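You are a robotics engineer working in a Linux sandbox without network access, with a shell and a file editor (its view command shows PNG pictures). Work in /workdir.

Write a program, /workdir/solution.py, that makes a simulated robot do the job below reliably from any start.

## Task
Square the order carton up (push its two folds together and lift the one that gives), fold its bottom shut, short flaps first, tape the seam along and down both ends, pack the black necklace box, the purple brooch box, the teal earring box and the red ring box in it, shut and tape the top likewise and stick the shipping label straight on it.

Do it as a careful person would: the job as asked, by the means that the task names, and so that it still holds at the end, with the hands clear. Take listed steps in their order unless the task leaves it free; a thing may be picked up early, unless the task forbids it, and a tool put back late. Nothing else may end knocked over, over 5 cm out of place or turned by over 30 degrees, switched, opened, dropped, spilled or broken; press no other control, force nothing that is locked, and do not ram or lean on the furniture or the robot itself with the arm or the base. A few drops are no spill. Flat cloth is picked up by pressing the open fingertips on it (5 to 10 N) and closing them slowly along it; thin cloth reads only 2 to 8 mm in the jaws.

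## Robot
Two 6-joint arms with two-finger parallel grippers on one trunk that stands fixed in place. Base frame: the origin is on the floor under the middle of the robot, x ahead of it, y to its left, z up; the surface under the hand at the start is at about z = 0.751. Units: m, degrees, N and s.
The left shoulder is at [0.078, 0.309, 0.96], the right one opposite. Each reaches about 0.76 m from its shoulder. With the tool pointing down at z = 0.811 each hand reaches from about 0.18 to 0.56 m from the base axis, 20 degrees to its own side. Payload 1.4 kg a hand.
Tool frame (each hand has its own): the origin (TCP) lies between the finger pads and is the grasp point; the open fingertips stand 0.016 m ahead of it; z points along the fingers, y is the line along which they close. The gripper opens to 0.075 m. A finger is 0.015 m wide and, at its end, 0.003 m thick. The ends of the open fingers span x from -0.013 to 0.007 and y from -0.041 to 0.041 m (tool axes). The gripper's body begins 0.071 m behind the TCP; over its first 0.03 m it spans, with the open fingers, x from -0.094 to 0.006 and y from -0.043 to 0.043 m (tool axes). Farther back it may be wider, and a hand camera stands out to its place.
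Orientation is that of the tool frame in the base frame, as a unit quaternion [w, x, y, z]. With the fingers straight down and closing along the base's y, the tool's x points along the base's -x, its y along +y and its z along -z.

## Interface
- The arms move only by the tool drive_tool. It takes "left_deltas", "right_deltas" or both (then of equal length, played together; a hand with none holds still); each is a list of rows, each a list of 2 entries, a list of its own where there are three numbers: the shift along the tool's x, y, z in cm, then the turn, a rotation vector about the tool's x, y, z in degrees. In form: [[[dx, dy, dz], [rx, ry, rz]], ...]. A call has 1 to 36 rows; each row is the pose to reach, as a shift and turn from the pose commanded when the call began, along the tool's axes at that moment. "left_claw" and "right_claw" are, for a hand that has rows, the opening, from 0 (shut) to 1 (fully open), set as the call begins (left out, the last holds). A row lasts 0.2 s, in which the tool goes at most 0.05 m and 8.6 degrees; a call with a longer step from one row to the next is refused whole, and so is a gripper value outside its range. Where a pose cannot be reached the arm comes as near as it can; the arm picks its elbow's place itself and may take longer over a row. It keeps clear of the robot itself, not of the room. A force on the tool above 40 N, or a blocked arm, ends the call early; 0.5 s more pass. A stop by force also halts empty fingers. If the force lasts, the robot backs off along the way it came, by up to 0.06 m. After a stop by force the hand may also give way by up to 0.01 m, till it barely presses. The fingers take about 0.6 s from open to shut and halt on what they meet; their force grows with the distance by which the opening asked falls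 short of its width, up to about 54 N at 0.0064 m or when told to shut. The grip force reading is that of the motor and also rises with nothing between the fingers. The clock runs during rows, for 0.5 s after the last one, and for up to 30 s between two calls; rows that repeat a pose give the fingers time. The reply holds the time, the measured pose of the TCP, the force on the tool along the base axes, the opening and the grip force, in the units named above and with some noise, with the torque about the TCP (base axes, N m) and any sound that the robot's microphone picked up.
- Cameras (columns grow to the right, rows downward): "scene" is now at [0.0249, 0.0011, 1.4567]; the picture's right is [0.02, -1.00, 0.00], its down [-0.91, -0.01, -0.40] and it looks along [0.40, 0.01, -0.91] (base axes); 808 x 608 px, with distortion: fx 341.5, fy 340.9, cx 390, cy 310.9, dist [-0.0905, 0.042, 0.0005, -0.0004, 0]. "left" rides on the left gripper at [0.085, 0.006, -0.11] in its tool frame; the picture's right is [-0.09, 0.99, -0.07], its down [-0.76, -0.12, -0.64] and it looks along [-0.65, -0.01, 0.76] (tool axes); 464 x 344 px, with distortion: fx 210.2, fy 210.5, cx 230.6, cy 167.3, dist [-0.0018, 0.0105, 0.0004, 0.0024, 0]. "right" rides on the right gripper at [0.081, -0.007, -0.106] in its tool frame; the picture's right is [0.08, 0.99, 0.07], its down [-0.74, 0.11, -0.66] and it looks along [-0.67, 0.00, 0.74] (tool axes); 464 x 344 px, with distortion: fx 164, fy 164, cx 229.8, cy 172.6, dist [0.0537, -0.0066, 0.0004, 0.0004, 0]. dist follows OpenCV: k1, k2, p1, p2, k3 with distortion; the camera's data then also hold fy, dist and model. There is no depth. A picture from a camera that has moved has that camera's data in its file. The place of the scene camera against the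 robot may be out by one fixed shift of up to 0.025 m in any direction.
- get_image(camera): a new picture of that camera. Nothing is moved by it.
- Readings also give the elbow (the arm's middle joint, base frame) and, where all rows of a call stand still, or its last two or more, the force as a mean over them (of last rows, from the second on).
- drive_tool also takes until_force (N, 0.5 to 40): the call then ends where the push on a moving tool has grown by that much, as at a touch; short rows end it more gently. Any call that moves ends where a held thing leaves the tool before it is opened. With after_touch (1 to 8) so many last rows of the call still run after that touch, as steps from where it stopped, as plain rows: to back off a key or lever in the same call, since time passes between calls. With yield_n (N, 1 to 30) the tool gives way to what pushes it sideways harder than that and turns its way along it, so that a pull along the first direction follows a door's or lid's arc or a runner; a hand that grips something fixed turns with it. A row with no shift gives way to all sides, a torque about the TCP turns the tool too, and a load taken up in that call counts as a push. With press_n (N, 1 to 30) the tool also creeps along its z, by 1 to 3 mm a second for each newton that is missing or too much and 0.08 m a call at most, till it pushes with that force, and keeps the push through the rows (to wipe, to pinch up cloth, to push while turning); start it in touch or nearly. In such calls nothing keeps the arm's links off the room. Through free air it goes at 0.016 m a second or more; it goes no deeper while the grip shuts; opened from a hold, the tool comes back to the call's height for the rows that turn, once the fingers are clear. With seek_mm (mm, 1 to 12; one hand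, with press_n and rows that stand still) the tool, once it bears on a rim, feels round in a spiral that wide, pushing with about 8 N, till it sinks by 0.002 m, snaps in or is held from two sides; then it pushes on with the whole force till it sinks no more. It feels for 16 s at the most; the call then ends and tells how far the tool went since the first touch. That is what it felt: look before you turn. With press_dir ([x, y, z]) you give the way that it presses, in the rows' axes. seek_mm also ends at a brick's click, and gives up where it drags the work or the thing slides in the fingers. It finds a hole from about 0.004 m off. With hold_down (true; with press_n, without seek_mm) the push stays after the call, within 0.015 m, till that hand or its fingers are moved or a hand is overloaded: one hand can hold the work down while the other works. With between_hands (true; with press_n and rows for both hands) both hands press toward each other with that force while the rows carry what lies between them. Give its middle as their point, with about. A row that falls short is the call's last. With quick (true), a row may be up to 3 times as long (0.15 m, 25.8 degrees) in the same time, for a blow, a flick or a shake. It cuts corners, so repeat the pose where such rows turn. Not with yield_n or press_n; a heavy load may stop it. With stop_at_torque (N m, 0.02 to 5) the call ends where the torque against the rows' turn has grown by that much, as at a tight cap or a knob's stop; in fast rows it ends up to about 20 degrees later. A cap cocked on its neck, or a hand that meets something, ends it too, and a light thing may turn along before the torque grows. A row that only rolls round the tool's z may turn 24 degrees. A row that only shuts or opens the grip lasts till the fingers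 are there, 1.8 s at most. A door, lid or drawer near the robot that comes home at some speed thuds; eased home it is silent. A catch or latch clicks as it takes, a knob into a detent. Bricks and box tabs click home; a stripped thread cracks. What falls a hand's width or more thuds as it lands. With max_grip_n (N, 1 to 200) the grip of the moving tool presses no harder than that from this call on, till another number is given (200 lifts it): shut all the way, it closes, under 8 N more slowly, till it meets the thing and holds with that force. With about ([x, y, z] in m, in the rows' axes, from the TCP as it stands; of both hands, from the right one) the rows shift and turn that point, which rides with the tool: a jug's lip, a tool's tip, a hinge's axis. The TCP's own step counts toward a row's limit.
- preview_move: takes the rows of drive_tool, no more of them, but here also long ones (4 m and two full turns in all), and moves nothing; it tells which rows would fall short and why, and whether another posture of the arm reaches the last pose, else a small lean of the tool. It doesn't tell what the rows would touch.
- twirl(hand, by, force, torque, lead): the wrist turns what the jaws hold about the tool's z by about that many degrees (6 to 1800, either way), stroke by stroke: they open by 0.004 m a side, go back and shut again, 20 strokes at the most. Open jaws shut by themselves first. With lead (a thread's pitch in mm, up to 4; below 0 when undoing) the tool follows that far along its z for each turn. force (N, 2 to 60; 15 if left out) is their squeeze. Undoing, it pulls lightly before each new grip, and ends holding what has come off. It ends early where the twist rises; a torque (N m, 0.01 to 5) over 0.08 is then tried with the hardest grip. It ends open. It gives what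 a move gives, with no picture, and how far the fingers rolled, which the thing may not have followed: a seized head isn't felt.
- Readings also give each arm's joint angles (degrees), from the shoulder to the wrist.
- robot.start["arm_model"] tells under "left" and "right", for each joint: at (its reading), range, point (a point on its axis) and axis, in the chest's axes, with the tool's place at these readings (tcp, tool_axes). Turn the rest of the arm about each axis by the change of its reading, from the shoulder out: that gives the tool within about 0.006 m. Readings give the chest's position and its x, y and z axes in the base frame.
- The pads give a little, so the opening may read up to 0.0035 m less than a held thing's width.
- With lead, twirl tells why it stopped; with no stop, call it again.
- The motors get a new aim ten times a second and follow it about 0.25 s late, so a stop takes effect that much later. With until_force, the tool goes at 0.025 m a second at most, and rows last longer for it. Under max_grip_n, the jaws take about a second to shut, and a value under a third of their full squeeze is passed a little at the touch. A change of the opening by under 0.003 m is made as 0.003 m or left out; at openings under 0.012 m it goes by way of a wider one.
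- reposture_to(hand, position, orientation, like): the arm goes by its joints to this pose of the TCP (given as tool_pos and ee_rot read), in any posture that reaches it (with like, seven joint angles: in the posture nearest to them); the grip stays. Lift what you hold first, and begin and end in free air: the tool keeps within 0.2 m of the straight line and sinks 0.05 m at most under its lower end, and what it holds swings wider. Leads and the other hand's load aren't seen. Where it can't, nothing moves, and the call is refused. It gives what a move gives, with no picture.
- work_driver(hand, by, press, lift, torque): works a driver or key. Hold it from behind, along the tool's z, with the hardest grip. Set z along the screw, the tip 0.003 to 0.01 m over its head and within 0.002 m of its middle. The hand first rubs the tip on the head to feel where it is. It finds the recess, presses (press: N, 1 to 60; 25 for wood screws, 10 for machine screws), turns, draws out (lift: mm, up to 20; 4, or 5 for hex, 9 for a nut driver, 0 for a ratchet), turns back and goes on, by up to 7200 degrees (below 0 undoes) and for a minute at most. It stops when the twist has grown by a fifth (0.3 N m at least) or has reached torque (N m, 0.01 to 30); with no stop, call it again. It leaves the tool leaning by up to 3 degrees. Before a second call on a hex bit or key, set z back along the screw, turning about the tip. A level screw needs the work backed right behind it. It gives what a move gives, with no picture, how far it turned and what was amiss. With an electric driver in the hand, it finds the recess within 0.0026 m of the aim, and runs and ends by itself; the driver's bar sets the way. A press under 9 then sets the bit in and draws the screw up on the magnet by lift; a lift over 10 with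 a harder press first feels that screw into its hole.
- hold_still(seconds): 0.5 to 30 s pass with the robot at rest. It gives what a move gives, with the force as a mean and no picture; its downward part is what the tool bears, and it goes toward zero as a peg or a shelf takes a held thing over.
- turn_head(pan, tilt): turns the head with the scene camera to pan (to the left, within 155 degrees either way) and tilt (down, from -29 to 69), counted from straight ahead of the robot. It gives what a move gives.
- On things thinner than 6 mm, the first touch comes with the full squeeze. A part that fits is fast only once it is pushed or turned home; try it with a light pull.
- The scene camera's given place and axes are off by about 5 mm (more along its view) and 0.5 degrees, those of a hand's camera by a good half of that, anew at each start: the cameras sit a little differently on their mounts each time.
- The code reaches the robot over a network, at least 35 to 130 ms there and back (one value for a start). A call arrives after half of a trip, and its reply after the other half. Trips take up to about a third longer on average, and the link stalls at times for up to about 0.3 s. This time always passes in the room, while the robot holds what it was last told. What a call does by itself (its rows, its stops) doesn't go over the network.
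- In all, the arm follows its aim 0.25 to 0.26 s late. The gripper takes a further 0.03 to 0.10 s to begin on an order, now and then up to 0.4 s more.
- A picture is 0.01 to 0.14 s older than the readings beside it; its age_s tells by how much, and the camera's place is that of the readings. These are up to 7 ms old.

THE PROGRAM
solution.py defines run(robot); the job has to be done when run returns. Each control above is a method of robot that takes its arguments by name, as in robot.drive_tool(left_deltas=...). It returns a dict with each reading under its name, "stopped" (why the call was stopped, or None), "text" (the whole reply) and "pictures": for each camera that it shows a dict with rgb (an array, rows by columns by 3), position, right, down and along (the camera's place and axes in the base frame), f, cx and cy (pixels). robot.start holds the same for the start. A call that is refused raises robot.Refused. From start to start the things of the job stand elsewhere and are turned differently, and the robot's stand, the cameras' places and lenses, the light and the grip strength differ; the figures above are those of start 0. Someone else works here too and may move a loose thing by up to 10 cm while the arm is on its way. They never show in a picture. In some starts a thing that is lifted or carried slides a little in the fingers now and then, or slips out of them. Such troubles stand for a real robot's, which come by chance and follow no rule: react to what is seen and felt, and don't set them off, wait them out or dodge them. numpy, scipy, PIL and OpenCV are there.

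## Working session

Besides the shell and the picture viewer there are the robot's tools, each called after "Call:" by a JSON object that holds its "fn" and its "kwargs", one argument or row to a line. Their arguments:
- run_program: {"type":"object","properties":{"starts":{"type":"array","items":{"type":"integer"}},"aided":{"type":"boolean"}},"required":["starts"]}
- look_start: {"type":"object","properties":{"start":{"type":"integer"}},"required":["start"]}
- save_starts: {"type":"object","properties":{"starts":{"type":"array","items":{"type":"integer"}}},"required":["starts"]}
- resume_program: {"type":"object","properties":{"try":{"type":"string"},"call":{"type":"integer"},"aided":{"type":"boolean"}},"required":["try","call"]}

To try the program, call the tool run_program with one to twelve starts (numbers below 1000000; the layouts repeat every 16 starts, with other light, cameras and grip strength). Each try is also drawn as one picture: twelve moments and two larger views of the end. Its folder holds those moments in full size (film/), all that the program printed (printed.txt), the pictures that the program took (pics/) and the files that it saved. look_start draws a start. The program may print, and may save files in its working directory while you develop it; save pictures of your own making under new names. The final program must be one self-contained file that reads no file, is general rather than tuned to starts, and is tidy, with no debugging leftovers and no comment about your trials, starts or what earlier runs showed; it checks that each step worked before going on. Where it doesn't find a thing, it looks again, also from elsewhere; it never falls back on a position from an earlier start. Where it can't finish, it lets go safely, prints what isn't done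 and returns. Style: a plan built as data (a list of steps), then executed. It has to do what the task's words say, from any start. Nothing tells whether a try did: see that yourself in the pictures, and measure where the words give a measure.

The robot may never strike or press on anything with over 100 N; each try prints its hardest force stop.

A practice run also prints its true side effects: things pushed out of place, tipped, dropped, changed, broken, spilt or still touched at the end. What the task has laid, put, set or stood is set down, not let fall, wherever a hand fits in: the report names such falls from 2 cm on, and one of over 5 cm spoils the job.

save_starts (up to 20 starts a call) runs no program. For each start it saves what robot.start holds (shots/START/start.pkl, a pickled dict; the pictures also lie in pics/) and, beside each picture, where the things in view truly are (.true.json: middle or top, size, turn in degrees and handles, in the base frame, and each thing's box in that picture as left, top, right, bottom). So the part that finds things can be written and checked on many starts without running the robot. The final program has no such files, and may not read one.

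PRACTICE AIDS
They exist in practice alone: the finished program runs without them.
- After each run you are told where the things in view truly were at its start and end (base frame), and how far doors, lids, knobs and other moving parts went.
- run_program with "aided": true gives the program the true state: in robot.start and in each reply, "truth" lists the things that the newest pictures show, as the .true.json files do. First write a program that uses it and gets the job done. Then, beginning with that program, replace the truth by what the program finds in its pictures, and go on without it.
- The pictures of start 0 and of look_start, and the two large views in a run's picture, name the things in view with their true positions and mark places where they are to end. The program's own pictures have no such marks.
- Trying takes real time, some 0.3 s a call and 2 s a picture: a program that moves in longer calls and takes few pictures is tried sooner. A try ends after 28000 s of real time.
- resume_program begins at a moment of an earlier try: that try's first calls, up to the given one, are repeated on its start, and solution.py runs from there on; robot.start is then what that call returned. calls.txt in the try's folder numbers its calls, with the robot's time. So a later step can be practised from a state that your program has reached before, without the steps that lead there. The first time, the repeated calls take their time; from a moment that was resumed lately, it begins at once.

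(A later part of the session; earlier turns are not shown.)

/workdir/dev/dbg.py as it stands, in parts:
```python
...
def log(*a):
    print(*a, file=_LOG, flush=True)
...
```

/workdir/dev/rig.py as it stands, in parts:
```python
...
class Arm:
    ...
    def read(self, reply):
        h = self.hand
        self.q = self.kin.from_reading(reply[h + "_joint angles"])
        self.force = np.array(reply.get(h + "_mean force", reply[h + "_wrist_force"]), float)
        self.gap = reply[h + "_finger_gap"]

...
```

```bash
cd /workdir && cat > /tmp/tr.py <<'EOF'
import glob,re,sys
import numpy as np
for d in sorted(sum((glob.glob('/workdir/runs/%s_*'%r) for r in sys.argv[1:]),[])):
    try: L=open(d+'/log.txt').read().split('>> ')
    except: continue
    out=''
    for s in L:
        h=s.split('\n')[0]
        if 'trap' in h and 'SEE' in s:
            S=re.findall(r'SEE carton s \S+ \[(\S+) (\S+)\] y(-?\d+) sk\d+ (\[.*?\])',s)
            out+=' %s k:%s l%s d%s'%(S[0][3],','.join(re.findall(r'ktf=(\S+)',s)[-3:]),re.findall(r'ltf=(\S+)',s)[-1],np.array(S[-1][:3],int)-np.array(S[0][:3],int))
        if h.startswith('8') and 'fold_long' in h:
            m=re.search(r'y(-?\d+).*gulf',s); yaw=np.radians(int(m[1])); v=np.array([-np.sin(yaw),np.cos(yaw),0]); out+=' |'
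            for l in s[m.end():].split('\n')[2:4]:
                hs=re.findall(r' ([lr])\[.*?\] e\[(.*?)\] f\[(.*?)\]',l); e,f=(np.array(x.split(),float) for x in hs[0][1:]); a=re.search(r'ktf=(\S+)',l)
                out+=' %s/%d,%d/%.0f,%.0f'%(a[1] if a else '-',e@v,e[2],f@v,f[2])
    print(d[-2:],out[:200])
EOF
python3 /tmp/tr.py 091; ./lq 91/78 "8 2" 24 170 | cut -c1-150 | tail -9; ./lq 91/78 "8 6" 36 170 | cut -c1-130 | sed 's/ gun\[.*//' | tail -22
```

```text
64  [1 72 -3 66] k:55,68,33 l82 d[ -2 -10   3] | 46/5,0/-3,-3 90/-6,3/-1,-9
65  [1 69 -2 72] k:54,88,42 l83 d[-1 -1  0] | 43/4,2/-1,-3 90/-5,0/-1,-9
66  [1 69 -1 72] k:51,90,44 l84 d[-1 -5  1] | 90/-6,0/-1,-8 -/-1,-1/-1,-9
67  [1 69 -2 75] k:52,88,43 l84 d[ 0 -1  0] | 90/-5,-1/-1,-8 -/-1,-1/-1,-10
68  [1 66 -2 66] k:52,78,38 l82 d[-1 -5  1] | 43/6,0/-2,-3 90/-5,-2/-1,-8
69  [1 72 -2 72] k:54,86,42 l83 d[ 0 -4  1] | 47/2,0/-1,-2 90/-5,-1/-1,-8
70  [1 69 -3 75] k:53,88,42 l84 d[-1  1  0] | 90/-6,-1/-1,-8 -/-1,-1/-0,-9
71  [1 69 -2 66] k:54,90,44 l84 d[-1  0  0] | 90/-5,0/-1,-8 -/0,1/-1,-9
72  [1 69 -2 66] k:55,90,44 l84 d[ 1 -3  1] | 90/-5,-1/-1,-8 -/-1,-1/-1,-10
73  [1 69 -1 75] k:90,45,44 l84 d[-2 -2  0] | 90/-4,0/-1,-9 -/0,1/-1,-10
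78  [1 72 -1 69] k:50,29,28 l79 d[ -8 -18   7] | -/11,8/-5,-6 30/28,15/-5,-11 [1 84 27 93] k:53,61,30 l80 d[ -2 -12   3] | 46/5,0/-3,-4 90/-7,3/-1,-9 | 90/-9,3/-1,-8 -/-3,3/-1,-10 | 90/-7,3/-1,-8 -/-3,3/
91  [2 72 -2 75] k:52,89,43 l84 d[-1 -3  1] | 90/-5,-2/-1,-8 -/0,-2/-1,-9
#379 l[430 -147 890] e[13 2 25] f[3 -6 -11] g28.6 C[0.419,-0.278,0.805] y135 ktf=50
#380 l[432 -136 898] e[11 10 -34] f[-16 16 17] g27.8 stopped in row 4 (left hand): the held thing left the tool; the commanded pose is now the measure
#381 l[431 -137 898] e[0 0 0] f[0 0 0] g27.8
#382 r[264 -503 1015] e[0 0 0] f[0 0 0]
#383 l[419 -146 932] e[-1 -1 -1] f[0 0 1] g27.8 C[0.415,-0.282,0.805] y138 ktf=28 ltf=79
#384 l[321 424 1017] e[1 3 -2] f[0 -1 1] g27.8
 SEE carton s 0.60 [458 -226] y-41 sk93 [1 84 27 93] ERR [-1 -1 -1] 0.8 sk0 [0 5 0 5]
>> 8 3 right_gun
>> 8 4 fold_long_flaps
 roller s -140 c 12 z -20 tilt 81 F [ 0.1 0.8 -4.8]
#467 r[565 -304 1011] e[0 13 25] f[-1 0 -6] g21.8
 roller s -112 c 20 z -17 tilt 85 F [ 1.1 -0.5 -5.9]
#468 r[565 -304 1011] e[0 13 26] f[-3 2 -6] g21.8
 roller s -112 c 21 z -18 tilt 85 F [ 3.6 -0.6 -6. ]
#469 r[563 -303 1011] e[-2 14 17] f[-4 1 -1] g21.8
 roller s -111 c 16 z -18 tilt 85 F [ 4. -2.2 -0.7]
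#470 r[564 -309 1024] e[-1 9 4] f[-4 2 1] g21.8
 roller s -112 c 7 z -4 tilt 86 F [ 4.1 -1.6 1.4]
TROUBLE tape_seam no tape runs off the gun [2409, 2387] lay(UP_THE_FIRST_END)
>> 8 - let_go
#473 r[564 -314 1022] e[-1 3 1] f[0 -1 1] g21.8
#474 r[567 -315 1068] e[1 3 -3] f[-1 -1 0] g21.8
#475 l[426 -189 875] e[9 -9 11] f[-3 4 1] g40.2 ftf=81
#476 l[425 -191 876] e[8 -11 11] f[-4 4 1] g55.2 ftf=79 ktf=79 ltf=89 rtf=89
#477 l[418 -177 910] e[0 3 -4] f[-2 2 3] g55.2 ftf=53 ktf=53
 held [-24.3 -3.1 -8.5] [ 0. 13.719 -0. ] 0.203 mm 0.26
#479 r[513 -612 844] e[1 -4 -1] f[-1 1 2] g21.9 C[0.33,-0.16,0.805] y112 ftf=54
#480 r[528 -614 808] e[16 -7 29] f[1 0 -8] g21.8
#481 r[527 -613 800] e[15 -6 25] f[1 0 -7] g21.8 ftf=53
#482 r[516 -614 774] e[3 -6 -1] f[1 0 -2] g44.8 ftf=54
#483 r[513 -611 847] e[1 -4 2] f[1 0 -1] g44.8
```

```bash
cd /workdir && wc -l dev/*.py && cat mk.sh final.sh && cat dev/flaps.py
```

```text
    48 dev/ba.py
    35 dev/ba2.py
   128 dev/calib.py
   188 dev/cam.py
   175 dev/dbg.py
    80 dev/drive.py
     6 dev/dropper.py
    32 dev/dry.py
   309 dev/erect.py
    54 dev/exp1.py
    24 dev/exp10.py
    44 dev/exp11.py
    24 dev/exp12.py
    16 dev/exp13.py
    53 dev/exp14.py
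    39 dev/exp15.py
    38 dev/exp16.py
    49 dev/exp17.py
    49 dev/exp18.py
    61 dev/exp19.py
    32 dev/exp2.py
    19 dev/exp20.py
    37 dev/exp21.py
    25 dev/exp22.py
    25 dev/exp23.py
    23 dev/exp24.py
     9 dev/exp25.py
    29 dev/exp26.py
    19 dev/exp27.py
    38 dev/exp28.py
    19 dev/exp29.py
    27 dev/exp3.py
    43 dev/exp30.py
    84 dev/exp31.py
    92 dev/exp32.py
    82 dev/exp33.py
    52 dev/exp34.py
    46 dev/exp35.py
    48 dev/exp36.py
    10 dev/exp37.py
    13 dev/exp38.py
    25 dev/exp39.py
    36 dev/exp4.py
    22 dev/exp40.py
    27 dev/exp41.py
     6 dev/exp42.py
    22 dev/exp43.py
     8 dev/exp44.py
    35 dev/exp5.py
    34 dev/exp6.py
    35 dev/exp7.py
    26 dev/exp8.py
    17 dev/exp9.py
   243 dev/flaps.py
   109 dev/job.py
   138 dev/kin.py
    84 dev/label.py
    58 dev/lib.py
    80 dev/main.py
    21 dev/mkds.py
    17 dev/mont.py
   181 dev/pack.py
    50 dev/prim.py
    48 dev/ref.py
   268 dev/rig.py
   347 dev/room.py
    15 dev/routelog.py
   181 dev/see.py
    48 dev/sight_carton.py
    98 dev/sight_gun.py
    59 dev/sight_things.py
    30 dev/sol.py
     7 dev/stepwise.py
   232 dev/tape.py
    20 dev/tbox.py
    28 dev/tcal.py
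    20 dev/tcar.py
     8 dev/tcar2.py
    16 dev/tfall.py
    17 dev/tgun.py
    32 dev/truesight.py
  4972 total
#!/bin/sh
# ./mk.sh [python line appended] ; env T=tail lines, D=dry start|no, X=extra dev file
cd /workdir/dev; cat $(cat parts.txt) job.py sight_things.py sight_gun.py sight_carton.py see.py erect.py flaps.py tape.py pack.py label.py main.py truesight.py drive.py $X > ../solution.py; cd ..; echo "$1" >> solution.py
cd /tmp; [ "$D" = no ] || python3 /workdir/dev/dry.py $D 2>&1 | grep -v "(check\|roller s" | tail -${T:-8} | cut -c1-200
#!/bin/sh
# builds the final, self-contained solution.py (and a copy final_solution.py)
cd /workdir/dev
cat head.txt kin.py rig.py cam.py calib.py room.py job.py sight_things.py sight_gun.py sight_carton.py see.py erect.py flaps.py tape.py pack.py label.py main.py \
 | grep -v "^ *\(log(\|note_seen(\|after_call(\|after_look(\|rig\.debug = \|p, R = right.pose; d = \)" > ../solution.py
cd ..; cp solution.py /workdir/dev/final_solution.txt
python3 - <<'EOP'
import ast, builtins, re
src = open('/workdir/solution.py').read(); tree = ast.parse(src)
stored = {n.id for n in ast.walk(tree) if isinstance(n, ast.Name) and not isinstance(n.ctx, ast.Load)} | {n.name for n in ast.walk(tree) if isinstance(n, (ast.FunctionDef, ast.ClassDef, ast.ExceptHandler))} | {n.arg for n in ast.walk(tree) if isinstance(n, ast.arg)} | {(a.asname or a.name) for n in ast.walk(tree) if isinstance(n, (ast.Import, ast.ImportFrom)) for a in n.names}
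loaded = {n.id for n in ast.walk(tree) if isinstance(n, ast.Name) and isinstance(n.ctx, ast.Load)}
attrs = {n.attr for n in ast.walk(tree) if isinstance(n, ast.Attribute) and isinstance(n.ctx, ast.Load)}
print('undefined', loaded - stored - set(dir(builtins)))
print('unused', stored - loaded - attrs - {'_', 'run', '__init__', None}, {n.attr for n in ast.walk(tree) if isinstance(n, ast.Attribute)} - attrs)
for f in ast.walk(tree):
    if isinstance(f, ast.FunctionDef):
        s = {n.id for n in ast.walk(f) if isinstance(n, ast.Name) and isinstance(n.ctx, ast.Store)} | {a.arg for a in f.args.args}
        u = s - {n.id for n in ast.walk(f) if isinstance(n, ast.Name) and isinstance(n.ctx, ast.Load)} - {'_', 'self'}
        if u: print('  unused in', f.name, u)
print(len(src.split('\n')), 'lines; longest', max(map(len, src.split('\n'))))
EOP


# ---------------------------------------------------------------- shifting the carton and folding its flaps

STRADDLE, HOOK = 0.04, 0.055

# For each hand: its short flap, how far it bends it, and its usual lean. An empty carton has room for more than a full one.
TUCKING = {"left": (3, 162, [14, -16, 90, -15, 9, 0, 0.028]), "right": (1, 162, [14, 10, -90, -15, -6, 0, -0.028])}
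BENDING = {"left": (3, 138, [38, 0, 0, -5, 0, 0, 0]), "right": (1, 130, [12, 28, -70, -7, -8, -12, -0.006])}


def carry_by_a_flap(job, goal):
    """Take the open carton toward a place by one of its upright flaps. Without a bottom it would shear if it were drawn."""
    room, c = job.room, job.carton

    def state(x, s):
        return c.moved(*(c.place + s * min(1, x[2]) * (goal - c.place)))

    def hold(hand, side, way, x, s, up=0.0):
        return {hand: flap_pinch(state(x, s), side, way, *x[:2], up)}

    def stretch(how, x):
        return 8 * (1 - x[2]) - min(12, *(job.arm[how[0]].margin(hold(*how, x, *key)[how[0]]) for key in keys))

    def cost(how, x):
        return 5 * max(0, 1 - x[2]) + sum(room.squeeze(hold(*how, x, s, up), 0.03, blocks, snug=np.delete(state(x, s).blocks(), 4 + how[1], 0))
                                          for s, up in keys)

    blocks, keys = room.blocks(["carton"]), ((0, 0), (0, 0.042), (1, 0), (1, 0.042))
    guesses = sorted(min((stretch(how, x) + abs(x[0] - 25) / 40 + how[1] % 2, how, x) for x in product(range(-45, 66, 10), [0], [1.1, 0.5]))
                     for how in product(HANDS, np.flatnonzero(c.flaps[0] < 20), (1, -1)))
    x, _, how = min(((*tune(partial(cost, how), x, [12, 0.012, 0.1], 3, 12), how) for _, how, x in guesses[:3]),
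                    key=lambda plan: round(plan[1], 1))
    log('   by', how[0], int(how[1]), how[2], x, '%.1f' % _)
    job.go(how[0], hold(*how, x, 0, 0.042)[how[0]], 0.04)
    check_unmoved(job)
    job.move(hold(*how, x, 0), step=0.02)
    job.pinch(how[0])
    job.move([hold(*how, x, s, 0.004 if is_turned_over(job) else 0.03) for s in np.linspace(0, 1, 7)] + [hold(*how, x, 1)], step=0.02)
    job.jaws(how[0], 0.025)
    job.move(hold(*how, x, 1, 0.042))
    job.expect(state(x, 1))


def clamping(middle, K, angles, off=0.0):
    """The hands' poses with a fingertip on each long wall; each hand has its lean, pitch and roll."""
    return {hand: touch(middle + side * K[:, 1] * (WIDTH / 2 + CARD + off), -side * K[:, 1],
                        K @ turn(Y, -pitch) @ turn(X, -side * lean) @ DOWN @ turn(Z, side * roll))
            for hand, side, (lean, pitch, roll) in zip(HANDS, (1, -1), np.reshape(angles, (2, 3)))}


def slide_between_hands(job, goal):
    """Slide a carton whose flaps are all folded to a place."""
    room, c, blocks = job.room, job.carton, job.room.blocks(["carton"])
    states = [c.moved(*place) for place in np.linspace(c.place, goal, 5)]

    def hands(x, m, off=0.0):
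        return clamping(m.p + 0.015 * Z, m.R, x, off)

    x, _ = tune(lambda x: sum(room.squeeze(hands(x, m, off), 0, blocks, snug=m.blocks()) for m, off in product(states[::4], (0, 0.02))),
                [42, 35, -18] * 2, [5, 15, 3] * 2)
    for hand in HANDS:
        job.go(hand, hands(x, c, 0.02)[hand], 0)
    check_unmoved(job)
    job.move(hands(x, c), step=0.01)
    job.bear(left=-4 * c.R[:, 1], right=4 * c.R[:, 1])
    job.move([hands(x, m) for m in states], step=0.01, spin=4,
             push={"left": [-4 * m.R[:, 1] for m in states], "right": [4 * m.R[:, 1] for m in states]})
    job.bear(left=NONE, right=NONE)
    job.move(hands(x, job.expect(states[-1]), 0.02))


def place_carton(job, places):
    """Bring the standing carton to the best of some places that is free."""
    c = see_carton(job)
    goal = min(places, key=lambda place: job.crowding(c.moved(*place), want=0.04) + 4 * gulf(place, places[0]))
    for _ in range(5):
        upright = c.flaps[0].min() < 20
        if (np.abs(goal - c.place) < np.array([0.01, 0.015, 3.5]) * (1 if upright else 2)).all():
            return
        (carry_by_a_flap if upright else slide_between_hands)(job, goal)
        job.park()
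        c = see_carton(job)
    raise Trouble("the carton does not stay where it is put")


def short_fingers(c, plan, angle, r=0.05, off=0.0):
    """The hands' poses with a fingertip on each short flap."""
    poses = {}
    for hand, (side, most, x) in plan.items():
        (run, face), (_, along, out) = c.flap(side, 0, min(angle, most)), c.side(side)
        lean, aside, roll = x[:3] + np.interp(angle, [most - 78, most], [0, 1]) * np.array(x[3:6])
        R = turn(along, lean) @ turn(out, aside) @ turn(Z, roll) @ frame(-Z, x=out)
        poses[hand] = touch(c.hinge(side) + r * run + (CARD / 2 + off) * face + x[6] * along, -face, R)
    return poses


def fold_short_flaps(job, usual):
    """Both hands bend the short flaps well past flat, so that they stay down."""
    room, c, plan = job.room, job.carton, dict(usual)
    deepest, ready, blocks = usual["left"][1], (0, 0.09, 0.015), room.blocks(["carton"])
    if c.flaps[0, 2] > 20 or (usual is TUCKING and c.flaps[0, 1::2].min() > deepest - 100):
        return

    def force(hand, angle):
        return -c.flap(plan[hand][0], 0, angle)[1] * np.interp(angle, [0, 20, 140, 162], [0.5, 3.3, 3.5, 6])

    keys = [(k, c.folded(0, k[0], 0, k[0]).blocks()) for k in (ready, (0, 0.058), (90,), (130,))]
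    for hand, (side, most, x) in usual.items():
        x, _ = tune(lambda x: sum(room.squeeze(short_fingers(c, {**plan, hand: (side, most, x)}, *k), 0, blocks, snug=b) for k, b in keys),
                    x, [3, 8, 12, 2, 5, 8, 0.008], 6, 20)
        plan[hand] = side, most, x
    fingers = partial(short_fingers, c, plan)
    for hand in HANDS:
        job.go(hand, fingers(*ready)[hand], 0)
    check_unmoved(job)
    job.move([fingers(0, 0.058, 0.015), fingers(0, 0.058)], step=0.02)
    more = dict.fromkeys(HANDS, NONE)
    for angles in ([9], [18], [28], [34, 40], [48, 55], [*range(64, deepest, 9), deepest]):
        job.move([fingers(a, np.interp(a, [0, 90], [0.058, 0.05])) for a in angles], step=0.02,
                 push={h: [force(h, a) + more[h] * np.interp(a, [55, 100], [1, 0]) for a in angles] for h in HANDS})
        more = {h: np.clip(job.arm[h].felt - force(h, angles[-1]), -2.5, 2.5) for h in HANDS}
    job.move(fingers(deepest - 18), push={h: NONE for h in HANDS})
    job.move([fingers(a) for a in range(deepest - 38, 39, -20)] + [fingers(*ready)], step=0.02)
    job.expect(c.folded(0, deepest - 67, 0, deepest - 67))
    job.park()
    check(see_carton(job).flaps[0, 1::2].min() > deepest - 100, "a short flap has not stayed down")


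def on_flap(c, side, along, angle, r, off=0.0):
    run, face = c.flap(side, 0, angle)
    return c.hinge(side) + r * run + (CARD / 2 + off) * face + along * c.R[:, 0]


def trap_short_flaps(job):
    """The right hand holds both short flaps flat while the left twists the far long flap over them.

    The pinch then rolls into a push that creases this flap, so that it keeps them down by itself.
    """
    room, c = job.room, job.carton
    if c.flaps[0, 2] > 40 or c.flaps[0, 0] > 20:
        return
    u, v, loose = c.R[:, 0], c.R[:, 1], 0.028

    def pinch(x, angle, off=0.0):
        return c.hinge(2) + (FLAP - 0.014 + off) * c.flap(2, 0, angle)[0] + x[1] * u, turn(u, angle) @ leaning(u, x[0])

    def push(twist, *where):
        R = turn(u, twist) @ leaning(u, 52 + 0.45 * twist)
        return on_flap(c, 2, -0.066, *where) - R @ [0.007, loose / 2, TIP[2]], R

    def bar(x, up):
        high = max(0, up - 0.04)
        R = turn(u, x[3] + 250 * high) @ leaning(u, 600 * high - 35)
        return c.p + (DEPTH / 2 - 0.008 + up) * Z - 0.054 * u + x[2] * v - R @ [-0.008, 0, TIP[2]], R

    blocks, near_flap, bent = room.blocks(["carton"]), c.blocks()[4:5], max(0, c.flaps[0, 2])
    x, _ = tune(lambda x: sum(room.squeeze({"left": pinch(x, a, off), "right": bar(x, up)}, 0, blocks, snug=near_flap)
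                              for a, off, up in ((0, 0.045, 0.09), (0, 0, 0.04), (34, 0, 0))) + room.squeeze({"left": pinch(x, 60)}, 0, blocks),
                [78, -0.08, 0, 14], [5, 0.003, 0.004, 4], 4, 15)
    job.go("left", pinch(x, bent, 0.045), 0.034)
    check_unmoved(job)
    job.move({"left": pinch(x, bent)})
    job.pinch("left")
    job.go("right", bar(x, 0.09), 0)
    job.move({"right": [bar(x, 0.04), bar(x, 0)], "left": pinch(x, 0)}, step=0.01, push={"right": [NONE, -2 * Z]})
    job.bear(right=np.clip(job.arm["right"].felt[2], -5.5, -1) * Z)
    job.move({"left": [pinch(x, a) for a in (5, 10, 15, 20, 27, 34)]}, push={"left": -4 * Z})
    job.move({"right": [bar(x, 0.04), bar(x, 0.09)]}, push={"right": [NONE] * 2})
    job.expect(c.folded(0, 85, 34, 85))
    job.park("right")
    job.move({"left": [pinch(x, a) for a in (42, 51, 60)]})
    job.jaws("left", loose)
    stages = (48, 56), (32, 62), (16, 69), (0, 76), (0, 83), (0, 90)
    job.move({"left": [push(twist, a, 0.056 - twist / 8000) for twist, a in stages]}, step=0.007,
             push={"left": [-4.5 * c.flap(2, 0, a)[1] for _, a in stages]})
    job.move({"left": [push(0, 70, 0.056), push(0, 50, 0.056), push(0, 46, 0.085, 0.012)]}, step=0.012, push={"left": [NONE] * 3})
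    job.expect(c.folded(0, 86, 52, 86))
    job.park()
    check(see_carton(job).flaps[0, 2] > 20, "the far long flap does not hold the short ones down")


def fold_long_flaps(job):
    """Fold both long flaps flat. The left hand ends up holding them, a finger on each.

    While the near flap is pushed over, the left hand has one finger on the far flap and one behind the far wall.
    """
    room, c = job.room, job.carton
    u, v, bent = c.R[:, 0], c.R[:, 1], max(0, c.flaps[0, 0] - 10) + min(0, c.flaps[0, 0])

    def near(x, angle, *where):
        return touch(on_flap(c, 0, -0.005, angle, *where), -c.flap(0, 0, angle)[1], turn(u, x[0]) @ turn(Z, x[1]) @ leaning(u, x[2]))

    def hook(x, *where):
        R = turn(u, -28) @ leaning(u, x[3])
        return on_flap(c, 2, -0.005, *where) - R @ [0.007, -HOOK / 2, TIP[2]], R

    def astride(x, *where):
        R = turn(Z, x[5]) @ leaning(u, x[4])
        return on_flap(c, 2, -0.048, *where) - R @ [0.007, STRADDLE / 2, TIP[2]], R

    def fold(hand, finger, side, angles, reach, backing):
        more, other = NONE, other_hand(hand)
        for angle in (a for a in angles if a > min(c.flaps[0, side] + 8, 80)):
            force = more - np.clip((angle - c.flaps[0, side]) / (3 + 2 * side), 0, 5) * c.flap(side, 0, angle)[1]
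            job.move({hand: finger(x, angle, reach - angle / 6500), other: job.arm[other].aim}, step=0.007,
                     push={hand: force, other: backing - 0.8 * (force @ v) * v})
            more = np.clip(more + job.arm[hand].felt - force, -2.5, 2.5)

    def check_flat(hand):
        check(apart(job.arm[hand].pose, job.arm[hand].aim)[0] < 0.018, "a long flap has jammed")

    blocks = room.blocks(["carton"])
    keys = [(left, a, b, c.folded(a[0], 90, b[0], 90).blocks()) for left, a, b in (
        (hook, (0, 0.012, 0.02), (30, 0.05, 0.02)), (hook, (0, 0.06), (90, 0.04)), (hook, (90, 0.046), (90, 0.046)),
        (astride, (90, 0.046), (46, 0.085, 0.02)), (astride, (90, 0.046), (90, 0.054)))]
    x, _ = tune(lambda x: sum(room.squeeze({"left": left(x, *b), "right": near(x, *a)}, {"left": HOOK if left is hook else STRADDLE, "right": 0},
                                           blocks, snug=shape) for left, a, b, shape in keys),
                [42, 0, -8, 50, 52, -5], [8, 15, 10, 10, 10, 10], 5, 20)
    job.go("left", hook(x, c.flaps[0, 2], 0.05, 0.025), HOOK)
    job.go("right", near(x, 0, 0.02, 0.025), 0)
    check_unmoved(job)
    job.move({"left": hook(x, c.flaps[0, 2], 0.048), "right": near(x, 0, 0.012)})
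    fold("left", hook, 2, (16, 32, 50), 0.053, NONE)
    job.expect(c.folded(*np.maximum(c.flaps[0], [0, 0, 40, 0])))
    job.move({"left": [hook(x, 70, 0.044), hook(x, 90, 0.042)], "right": job.arm["right"].aim}, step=0.005,
             push={"left": [-3 * v - 6 * Z, -v - 7 * Z], "right": [2 * v, v]})
    check_flat("left")
    job.move({"left": hook(x, 90, 0.047), "right": [near(x, 0, 0.012, 0.006), near(x, bent, 0.06, 0.004)]}, step=0.015,
             push={"left": -7 * Z, "right": [NONE] * 2})
    fold("right", near, 0, (14, 28, 43, 58, 75, 90), 0.06, -7 * Z)
    check_flat("right")
    pin = near(x, 90, 0.046)
    job.move({"left": [hook(x, 65, 0.043), hook(x, 46, 0.05), hook(x, 46, 0.07, 0.02)], "right": pin}, step=0.015,
             push={"left": [NONE] * 3, "right": [-8 * Z] * 3})
    job.move({"left": [astride(x, 46, 0.085, 0.02), astride(x, 46, 0.055)]}, step=0.012, claws={"left": STRADDLE / FULL_GAP})
    angles = (55, 65, 75, 83, 90)
    job.move({"left": [astride(x, a, 0.054) for a in angles]}, step=0.007, push={"left": [-c.flap(2, 0, a)[1] * (a - 46) / 9 for a in angles]})
    job.bear(left=-14 * Z, right=NONE)
    job.move({"right": [raised(pin, 0.015), near(x, 90, -0.02, 0.05)]})
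    job.expect(c.folded(90, 90, 90, 90))
    job.park("right")
    check(see_carton(job).flaps[0, ::2].min() > 72, "a long flap has got away")
```

```bash
cd /workdir && cat dev/tape.py dev/sight_gun.py dev/sight_carton.py
```

```text
# ---------------------------------------------------------------- taping

GUN_GRASP = np.array([-0.078, -0.025, -0.008]), turn(Y, -25) @ frame(-Z, x=X)
GUN_WEIGHT, HOLD_DOWN = 4.0, 20.0
NO_TAPE = "no tape runs off the gun"

# The roller's way: along the seam from its middle, height over the lid, the gun's tilt,
# the push along and up, and the length of a row. Each part ends with a stretch on which tape is laid.
UP_THE_FIRST_END = [(-0.14, -0.042, 85, 0, 0, 0.015), (-0.121, -0.042, 85, 0, 0, 0.01), (-0.121, -0.042, 85, 2.5, 0, 0.001),
                    (-0.121, -0.044, 85, 5, 0, 0.001), (-0.121, -0.034, 85, 5, 0.5, 0.002), (-0.121, -0.008, 85, 4.7, 0.5, 0.004)]
TO_THE_MIDDLE = [(-0.121, -0.005, 85, 0.5, 0.5, 0.001), (-0.122, 0.016, 85, 0, 0.8, 0.005), (-0.102, 0.016, 85, 0.4, 0, 0.005),
                 (-0.099, 0.011, 85, 0.4, -4.8, 0.001), (-0.008, 0.011, 80, 0.4, -5.2, 0.007)]
ALONG_THE_REST = [(0.099, 0.011, 42, 0.3, -5, 0.01)]
DOWN_THE_OTHER_END = [(0.102, 0.011, 41, 0.3, -0.5, 0.002), (0.126, 0.014, 36, 0.5, 0, 0.006), (0.126, -0.008, 33, 0, -0.5, 0.006),
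                      (0.121, -0.01, 33, -5, -0.3, 0.0015), (0.122, -0.044, 33, -5.2, -0.4, 0.004)]
CUT = [(0.122 + max(0, tilt - 48) / 2000, -0.044, tilt, -5, 0, 0.005) for tilt in (44, 49, 53, 57)]


def first_in_reach(job, poses):
    return max(poses, key=lambda pose: min(3, *map(job.arm["right"].margin, (pose, raised(pose, 0.07)))))


def gun_grasp(job):
    gun = job.things["gun"]
    return first_in_reach(job, ((gun.at(GUN_GRASP[0]), turn(Z, askew) @ gun.R @ GUN_GRASP[1]) for askew in range(38)))


def held_at(job, pose):
    return Gun(pose[0] + pose[1] @ job.held.p, pose[1] @ job.held.R)


def take_gun(job):
    """The wrist may only get askew to the handle, so a pinch with the fingertips first turns the gun into line."""
    arm = job.arm["right"]
    for _ in range(4):
        pose = gun_grasp(job)
        job.go("right", raised(pose, 0.07), 0.06)
        if np.linalg.norm(see_gun(job, "right").at(GUN_GRASP[0]) + 0.07 * Z - arm.aim[0]) < 0.006:
            break
    else:
        raise Trouble("the tape gun does not lie still")
    job.move({"right": raised(pose, 0.02)}, step=0.015)
    job.jaws("right", 0.016, max_grip_n=200)
    job.jaws("right", 0.036)
    job.move({"right": pose}, step=0.01)
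    job.jaws("right", 0, rows=4)
    check(0.018 < arm.gap < 0.028, "the tape gun's handle is not between the fingers")
    job.held = Gun(-GUN_GRASP[0] @ GUN_GRASP[1], GUN_GRASP[1].T)
    arm.weight, arm.weight_at = GUN_WEIGHT, job.held.at([-0.005, -0.012, 0])
    job.fallen.discard("gun")
    job.note("gun", held_at(job, arm.pose))
    job.room.carry("right", "gun")
    job.move({"right": raised(pose, 0.045)}, step=0.015)


def turn_gun_upright(job, goal):
    """If there is room for it, turn the gun low over the table to the way it stands in a pose of the hand."""
    room, arm, blocks = job.room, job.arm["right"], job.room.blocks(["table"])
    turns = [arm.true_pose(q, 0)[1] for q in np.linspace(arm.want, arm.joints(goal), 13)[2:]]

    def way(spot):
        return [(np.r_[spot - R[:2] @ job.held.p, room.level + 0.04 - (room.load["right"] @ R[2]).min()], R) for R in turns]

    def costs(spot):
        cramped = max(0, 2 - 20 * room.space(np.r_[spot, room.level][None], "gun")[0])
        return [room.squeeze({"right": pose}, arm.gap, blocks, 0.045) + cramped for pose in way(spot)]

    spot, _ = tune(lambda spot: sum(costs(spot)), held_at(job, goal).p[:2] - [0.06, 0.14], [0.03, 0.03], 4, 10)
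    if max(costs(spot)) < 1.5:
        job.go("right", way(spot)[0])
        job.rig.swing({"right": way(spot)[1:]}, step=0.035)
        check_gun_held(job)


def tape_seam(job):
    """Roll the tape up one end, along the seam and down the other end, and cut it there."""
    room, c, left, right = job.room, job.carton, job.arm["left"], job.arm["right"]
    way, across, lid, harder = -c.R[:, 0], c.R[:, 1], c.lid, 1 + 0.2 * job.troubles.count(NO_TAPE)

    def roller(s, z, tilt, *_):
        nose = turn(across, tilt) @ -way
        R = np.c_[nose, cross(nose, across), -across] @ job.held.R.T
        return lid + s * way + z * Z - R @ job.held.at(Gun.ROLLER), R

    def roll(row):
        job.move({"right": roller(*row)}, step=row[5], spin=4, push={"right": harder * (row[3] * way + row[4] * Z)})
        p, R = right.pose; d = p + R @ right.at - lid; a = (R @ job.held.R)[:, 0]
        log('   roller s %.0f c %.0f z %.0f tilt %.0f' % (1000 * d @ way, 1000 * d @ across, 1000 * d[2], math.degrees(math.atan2(-a[2], -a @ way))), 'F', np.round([right.felt @ way, right.felt @ across, right.felt[2]], 1))

    def lay(rows):
        right.at = see_held_gun(job).at(Gun.ROLLER)
        for row in rows:
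            roll(row)
        check(job.heard("rip"), NO_TAPE)

    def beside(x):
        return touch(lid + 0.056 * across + x[2] * way, -Z, turn(Z, x[0]) @ leaning(-across, x[1]) @ turn(Z, x[3]))

    see_held_gun(job)
    swept = [room.balls("right", right.ahead(right.joints(roller(*row)), NONE)) for row in (*ALONG_THE_REST, *DOWN_THE_OTHER_END[1:3], CUT[2])]
    blocks = np.vstack([room.blocks(["carton"]), block(lid + 0.15 * Z, c.R, [0.7, 0.05, 0.3])])

    def hindrance(x):
        cost = room.squeeze({"left": beside(x)}, 0, blocks, snug=c.blocks())
        if cost > 8:
            return cost + 8
        arm = link_balls(left.kin, left.ahead(left.joints(beside(x)), -14 * Z))
        return cost + 4 * max(0, 1 - min(room.between(arm, balls) for balls in swept) / 0.02) ** 2

    x, _ = tune(hindrance, [45, 70, 0.03, 0], [12, 6, 0.004, 15], 5, 15)
    turn_gun_upright(job, roller(-0.15, -0.042, 85))
    job.go("right", roller(-0.15, -0.042, 85))
    check_gun_held(job)
    job.bear(left=-HOLD_DOWN * Z)
    job.strip_unfinished = True
    lay(UP_THE_FIRST_END)
    lid = lid + way * np.clip((held_at(job, right.pose).at(Gun.ROLLER) - lid) @ way + 0.12, -0.006, 0.006)
    lay(TO_THE_MIDDLE)
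    job.bear(left=NONE, right=-6 * Z)
    job.move({"left": [raised(left.aim, 0.015), raised(beside(x), 0.015), beside(x)]}, step=0.015, claws={"left": 0})
    job.bear(left=-7 * Z)
    lay(ALONG_THE_REST)
    job.bear(left=2 * way - HOLD_DOWN * Z)
    lay(DOWN_THE_OTHER_END)
    job.strip_unfinished = False
    for row in CUT:
        roll(row)
        if job.heard("snap"):
            break
    roll((0.15, -0.04, row[2], 0, 0, 0.008))
    job.bear(left=NONE)
    job.move({"left": [raised(backed(left.aim, 0.005), 0.02), raised(backed(left.aim, 0.02), 0.035)]})
    roll((0.16, 0.05, row[2], 0, 0, 0.025))
    right.at = TIP


def is_taped(job):
    carton = see_carton(job)
    return taped(job.view, carton, job.tints) > 0.8 and not job.strip_unfinished


def put_gun_back(job):
    arm, home, held = job.arm["right"], job.gun_home, see_held_gun(job)
    pose = first_in_reach(job, ((home.p - R @ held.p, R) for R in (turn(Z, askew) @ home.R @ held.R.T for askew in range(42))))
    job.go("right", raised(pose, 0.07))
    check_gun_held(job)
    job.move({"right": raised(pose, 0.004)}, step=0.015)
    arm.weight = 0.0
    job.move({"right": pose}, rest=1)
    job.jaws("right", 0.045)
    job.room.drop("right")
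    job.move({"right": raised(pose, 0.07)})
    job.note("gun", held_at(job, pose))
    job.park()
    see_gun(job)


def is_gun_handy(job):
    return job.things["gun"].R[2, 2] > 0.9 and job.room.squeeze({"right": gun_grasp(job)}, 0.06, job.room.blocks(["gun", "table"])) < 4


def is_gun_home(job):
    gun, home = job.things["gun"], job.gun_home
    return (np.array(apart((gun.p, gun.R), (home.p, home.R))) < [0.035, 18]).all()


def shove_gun(job, track):
    """Draw the shut fingertips through some points, each given with the way in which they push there."""
    room, gun = job.room, job.things["gun"]
    others, table = room.blocks(["gun", "table"]), np.array(room.things["table"])
    outward = unit((track[0][0] - job.arm["right"].kin.base) * LEVEL)

    def stroke(x):
        poses = [touch(*key, leaning(turn(Z, x[0]) @ outward, x[1]) @ turn(Z, x[2])) for key in track]
        return [raised(poses[0], 0.06), *poses, raised(blend(poses[-1], poses[0], 0.1), 0.06)]

    def cost(x):
        return sum(room.squeeze({"right": pose}, 0, others, snug=np.vstack([table, gun.blocks()]) if k < 2 else table)
                   for k, pose in enumerate(stroke(x)))

    x, _ = tune(cost, [0, 25, 0], [20, 15, 50], 6, 20)
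    log('  nudge', _i(x), '%.1f' % _)
    job.go("right", stroke(x)[0], 0)
    job.move({"right": stroke(x)[1:]}, step=0.012)
    job.park()
    see_gun(job)


def roll_gun_onto_rim(job):
    room, gun = job.room, job.things["gun"]

    def rolled(x):
        guns = (resting_gun(gun.p - Gun.HEIGHT / 2 * Z + [s * x[0], s * x[1], 0], turn(Z, s * x[2]) @ gun.R @ turn(X, 80 * s))
                for s in np.linspace(0, 1, 6))
        return [(g.at([-0.11, -0.025, 0]), g.R @ turn(Y, x[3]) @ turn(Z, 180)) for g in guns]

    others, table = room.blocks(["gun", "table"]), np.array(room.things["table"])
    x, _ = tune(lambda x: sum(room.squeeze({"right": pose}, 0.045, others, snug=table) for pose in rolled(x)), [0, 0, 0, 5], [0.03, 0.03, 15, 6])
    log('  nudge B', np.round(x, 3), '%.1f' % _)
    poses = rolled(x)
    job.go("right", backed(poses[0], 0.06), 0.06)
    job.move({"right": poses[0]}, step=0.015)
    job.jaws("right", 0, max_grip_n=200)
    job.move({"right": poses[1:]}, step=0.01, spin=5)
    job.jaws("right", 0.06)
    job.move({"right": backed(poses[-1], 0.06)}, step=0.015)
    job.note("gun", Gun(poses[-1][0] + poses[-1][1] @ poses[0][1].T @ (gun.p - poses[0][0]), poses[-1][1] @ poses[0][1].T @ gun.R))
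    job.park()
    see_gun(job)


def right_gun(job, until):
    """Bit by bit, bring a gun that has fallen from its hub onto its rim, from there onto its plate, then round and home."""
    for _ in range(9):
        if until(job):
            return
        gun, hub = job.things["gun"], job.things["gun"].R[:, 2]
        askew = bearing(gun.R.T @ (job.gun_home.R[:, 0] if hub[2] > 0 else gun.p - job.arm["right"].kin.base))
        if abs(hub[2]) < 0.5:
            shove_gun(job, [(gun.p + out * hub + up * Z, -hub) for out, up in ((0.05, 0), (-0.015, 0.048), (-0.04, 0.048))])
        elif abs(askew) > 15:
            side = np.sign(askew)
            turned = [gun.R @ turn(Z, side * angle) for angle in np.linspace(-8, min(abs(askew), 55), 4)]
            shove_gun(job, [(gun.p + R @ [-0.15, side * 0.008 - 0.025, 0] - 0.01 * Z, -side * R[:, 1]) for R in turned])
        elif hub[2] < 0:
            roll_gun_onto_rim(job)
        else:
            take_gun(job)
            put_gun_back(job)
    raise Trouble("the tape gun does not come to lie as it should")


def circle(radius, z, n=90):
    """Points round the z axis; given several radii, rows of points along spokes."""
    a = np.linspace(0, 2 * math.pi, n, endpoint=False)
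    x, y = np.multiply.outer(np.cos(a), radius), np.multiply.outer(np.sin(a), radius)
    return np.stack([x, y, np.full(x.shape, z)], -1)


def hub_contrast(view, gun, shifts=NONE):
    """How much of the way round its hub the picture turns from red to yellow, for a gun shifted in many ways."""
    spokes = view.project(gun.at(circle(np.array([0.031, 0.04]), Gun.HUB[2], 30) + np.reshape(shifts, (-1, 1, 1, 3))))
    change = sample(view.planes @ np.float32([0, 1, -0.6]), spokes.reshape(-1, 60, 2)).reshape(-1, 30, 2) @ [1, -1]
    shown = view.shows(spokes).all(2)
    return np.sum(np.tanh(change / 0.3) * shown, 1) / np.maximum(shown.sum(1), 8)


def fit_hub(view, model, x, spread, reaches=(0.004, 0.003)):
    """Move a model gun onto the dark groove round its hub. Returns it and how far the groove is from round."""
    red = cv2.GaussianBlur(view.rgb[..., 0].astype(np.float32), (0, 0), 0.7)
    for reach in reaches:
        spokes = view.project(model(x).at(circle(Gun.GROOVE + np.linspace(-reach, reach, 61), Gun.HUB[2], 180)))
        spokes = spokes[view.shows(spokes).all(1)]
        if len(spokes) < 30:
            return model(x), 1.0
        light = sample(red, spokes)
        dark = np.maximum(1e-3, (0.6 * np.minimum(light[:, 0], light[:, -1]) + 0.4 * light.min(1))[:, None] - light)
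        rays = view.rays((spokes * dark[..., None]).sum(1) / dark.sum(1)[:, None])

        def misses(x):
            gun = model(x)
            eye, d = (view.p - gun.at(Gun.HUB)) @ gun.R, rays @ gun.R
            return np.linalg.norm(eye - d * (eye[2] / d[:, 2:]), axis=1) - Gun.GROOVE

        x = least_squares(lambda y: np.r_[misses(y) / 0.0001, 0.3 * y / spread], x, x_scale=spread, loss="soft_l1").x
    return model(x), np.median(np.abs(misses(x)))


def find_gun(view, centre, reach):
    """The gun on the table: its hub gives the place, its handle and its black roller the way it lies."""
    def way(gun):
        roller = view.project(gun.at(Gun.ROLLER + circle(0.006, Gun.HUB[2], 8)))
        dark = view.shows(roller) * np.clip(4.8 - sample(view.planes, roller[None])[0] @ [1, 1, 0], 0, 0.6)
        return np.sum(agreement(view, gun.handle().blocks(), marks) - 0.3) / 40 + dark.mean()

    steps, gun = np.arange(-reach, reach, 0.004), Gun(centre + Gun.HEIGHT / 2 * Z, np.eye(3))
    shifts = np.array(list(product(steps, steps, [0])))
    scores = hub_contrast(view, gun, shifts) * view.shows(view.project(gun.at(Gun.HUB + shifts)))
    gun, _ = fit_hub(view, gun.shifted(shifts[scores.argmax()]).shifted, NONE, np.array([0.003, 0.003, 1]))
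    marks = edge_marks(gun.handle().blocks(), 0.006)
    return scores.max(), max((gun.shifted([0, 0, yaw]) for yaw in range(360)), key=way)


def gun_spots():
    """Spots all over the gun: where each lies, the way it looks, and whether it is red (0), yellow (1) or black (2)."""
    parts = [(circle(r, Gun.HUB[2], n), Z, r > Gun.GROOVE) for r, n in ((0.014, 6), (0.029, 14), (0.041, 18), (0.052, 22))]
    parts.append((circle(0.048, -Gun.HUB[2], 30)[2:14], -Z, 1))
    for z in (-0.021, -0.007, 0.007, 0.021):
        parts += [(circle(Gun.RADIUS, z, 24), circle(1, 0, 24), 1), (Gun.ROLLER + circle(0.008, np.sign(z) * 0.027, 3), np.sign(z) * Z, 2)]
    for y, z, face in ((0.01, 0.008, Y), (0.01, -0.008, Y), (0.005, 0.015, Z), (-0.005, 0.015, Z)):
        parts += [(Gun.HANDLE + side * np.linspace([-0.06, y, z], [0.06, y, z], 10), side * face, 0) for side in (1, -1)]
    rows = np.vstack([np.c_[points, 0 * points + face, np.full(len(points), colour)] for points, face, colour in parts])
    return rows[:, :3], rows[:, 3:6], rows[:, 6].astype(int)


SPOTS, SPOT_FACES, SPOT_COLOURS = gun_spots()


def facing(view, gun):
    return np.clip(3 * SPOT_FACES @ (unit(view.p - gun.p) @ gun.R), 0, 1)


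def gun_colours(view, gun):
    seen = sample(view.planes, view.project(gun.at(SPOTS))[None])[0]
    return np.array([np.median(seen[(SPOT_COLOURS == k) & (SPOT_FACES[:, 2] > 0)], 0) for k in range(3)])


def find_fallen_gun(view, centre, reach, colours, screens):
    """The gun on its plate, on its hub or on its rim: its spots have their own colours rather than the table's."""
    def unlike(colour):
        return np.linalg.norm((view.planes - colour) * [0.2, 1, 0.6], axis=2) + 0.02

    def score(gun, shifts=NONE[None]):
        return likely[(SPOT_COLOURS, *view.cells(view.project(gun.at(SPOTS) + shifts[:, None])))] @ facing(view, gun) / 100

    def refine(gun):
        gun = gun.shifted(tune(lambda x: 100 - 50 * score(gun.shifted(x))[0], NONE, [0.006, 0.006, 7])[0])
        share, handle = fit_edges(view, gun.handle().shifted, [0.003, 0.003, 2], (3, 2, 2))
        return score(gun)[0] + 0.3 * share, Gun(handle.p - handle.R @ Gun.HANDLE, handle.R)

    table = np.minimum(unlike(np.log(cv2.medianBlur(view.rgb, 101) + 12.0) @ MIX.T), 0.35)
    screened = hidden(view.p, view.on_level(np.indices(table.shape[::-1]).T, centre[2]).reshape(-1, 3), screens).reshape(table.shape)
    likely = view.free * ~screened * np.clip([3 * (table - own) / (table + own) for own in map(unlike, colours)], -0.6, 1)
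    shifts, found = np.array(list(product(*[np.arange(-reach, reach, 0.012)] * 2, [0]))), []
    for R in (turn(Z, yaw) @ rest for rest in Gun.RESTS for yaw in range(0, 360, 15)):
        scores = score(resting_gun(centre, R), shifts)
        found.append((scores.max(), resting_gun(centre + shifts[scores.argmax()], R)))
    return best(refine(gun) for _, gun in sorted(found, key=lambda f: -f[0])[:8])


def find_flat_carton(view, level):
    """A rectangle of card, turned the way that its slots show."""
    def score(patch):
        inner = rims(patch, FLAT, -0.015, -0.005)
        edges = np.sqrt(np.minimum(size_of((rims(patch, FLAT, 0.005, 0.015) - inner)[:, 1:]), 0.6))
        return (edges - size_of(inner[:, 1:] - CARD_TINT[:, None, None]) - size_of(inner - inner.mean(0))).mean(0)

    _, p, R = scan(view, WORK - 0.2 * Y + (level + 0.008) * Z, 0.4, range(0, 180, 3), score, 0.2, 0.005)[0]
    fits = [fit_edges(view, Carton(p - 0.002 * Z, np.c_[u, Z, cross(u, Z)], 2).shifted, [0.005, 0.005, 2] + [0.1] * 5) for u in (R[:, 0], -R[:, 0])]
    return best(fits)


def tints(view, flat):
    """The colours of the card and of the table round it."""
    rings = view.project(flat.p + circle(np.array([0.09, 0.24]), 0))
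    return np.median(sample(view.planes, rings)[..., 1:], 0) + [[0.04, 0.06], [0, 0]]


def taped(view, carton, colours):
    """How much of the middle line of the carton's top has the tape's colour."""
    top = carton.lid + FLAP * Z * (carton.flaps[0].max() < 15)
    seam = top + np.array(list(product(np.linspace(-0.095, 0.095, 13), (-0.012, 0.012), [0]))) @ carton.R.T
    return np.mean(sample(view.planes, view.project(seam))[:, 2] > colours[0, 1] + 0.2) * (carton.R[2, 2] > 0.9)


def find_carton(view, guess, colours):
    """Fit a guess to the card's patch in the picture, then to its edges, and try the bent flaps at all angles."""
    card, table = (np.linalg.norm((view.planes[::2, ::2, 1:] - tint) @ TINT_MEASURE, axis=2) for tint in colours)
    likely, marks = np.clip(np.minimum(2.2 - card, table - card), -0.6, 1), edge_marks(guess.blocks(), 0.005)
    loose = (guess.flaps[0] > 15) & np.tile([True, guess.flaps[0, ::2].min() < 45], 2)
    skew = 6.0 if guess.flaps.max() < 45 else 0.5

    def fitting(carton):
        surprise = np.minimum(np.abs(carton.flaps - guess.flaps), 30).sum() / 4
        return np.sum(agreement(view, carton.blocks(), marks) - 0.5) + covered(view, likely, carton.blocks()) / 20 - surprise

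    carton = guess
    for spread in np.outer([1, 0.25], [0.03, 0.03, 8, skew]):
        x, _ = tune(lambda x: (likely.size - covered(view, likely, carton.shifted(np.pad(x, (0, 4))).blocks())) / 40, np.zeros(4), spread, 7, 20)
        carton = carton.shifted(np.pad(x, (0, 4)))
    _, carton = fit_edges(view, carton.shifted, [0.01, 0.01, 4, skew] + [0.2] * 4, (6, 5, 4, 3))
    if taped(view, carton, colours) > 0.25:
        return fit_edges(view, carton.folded(90, 90, 90, 90).shifted, [0.005, 0.005, 2, 2] + [0.2] * 4, (3, 2, 2)) if loose.any() else (0, carton)
    for side in np.flatnonzero(loose):
        carton = max((carton.folded(*np.where(np.arange(4) == side, angle, carton.flaps[0])) for angle in range(0, 103, 3)), key=fitting)
    return fit_edges(view, carton.shifted, [0.005, 0.005, 2, 2, *np.where(carton.flaps[0] < 15, 0.7, 0.2)], (3, 2, 2))
```

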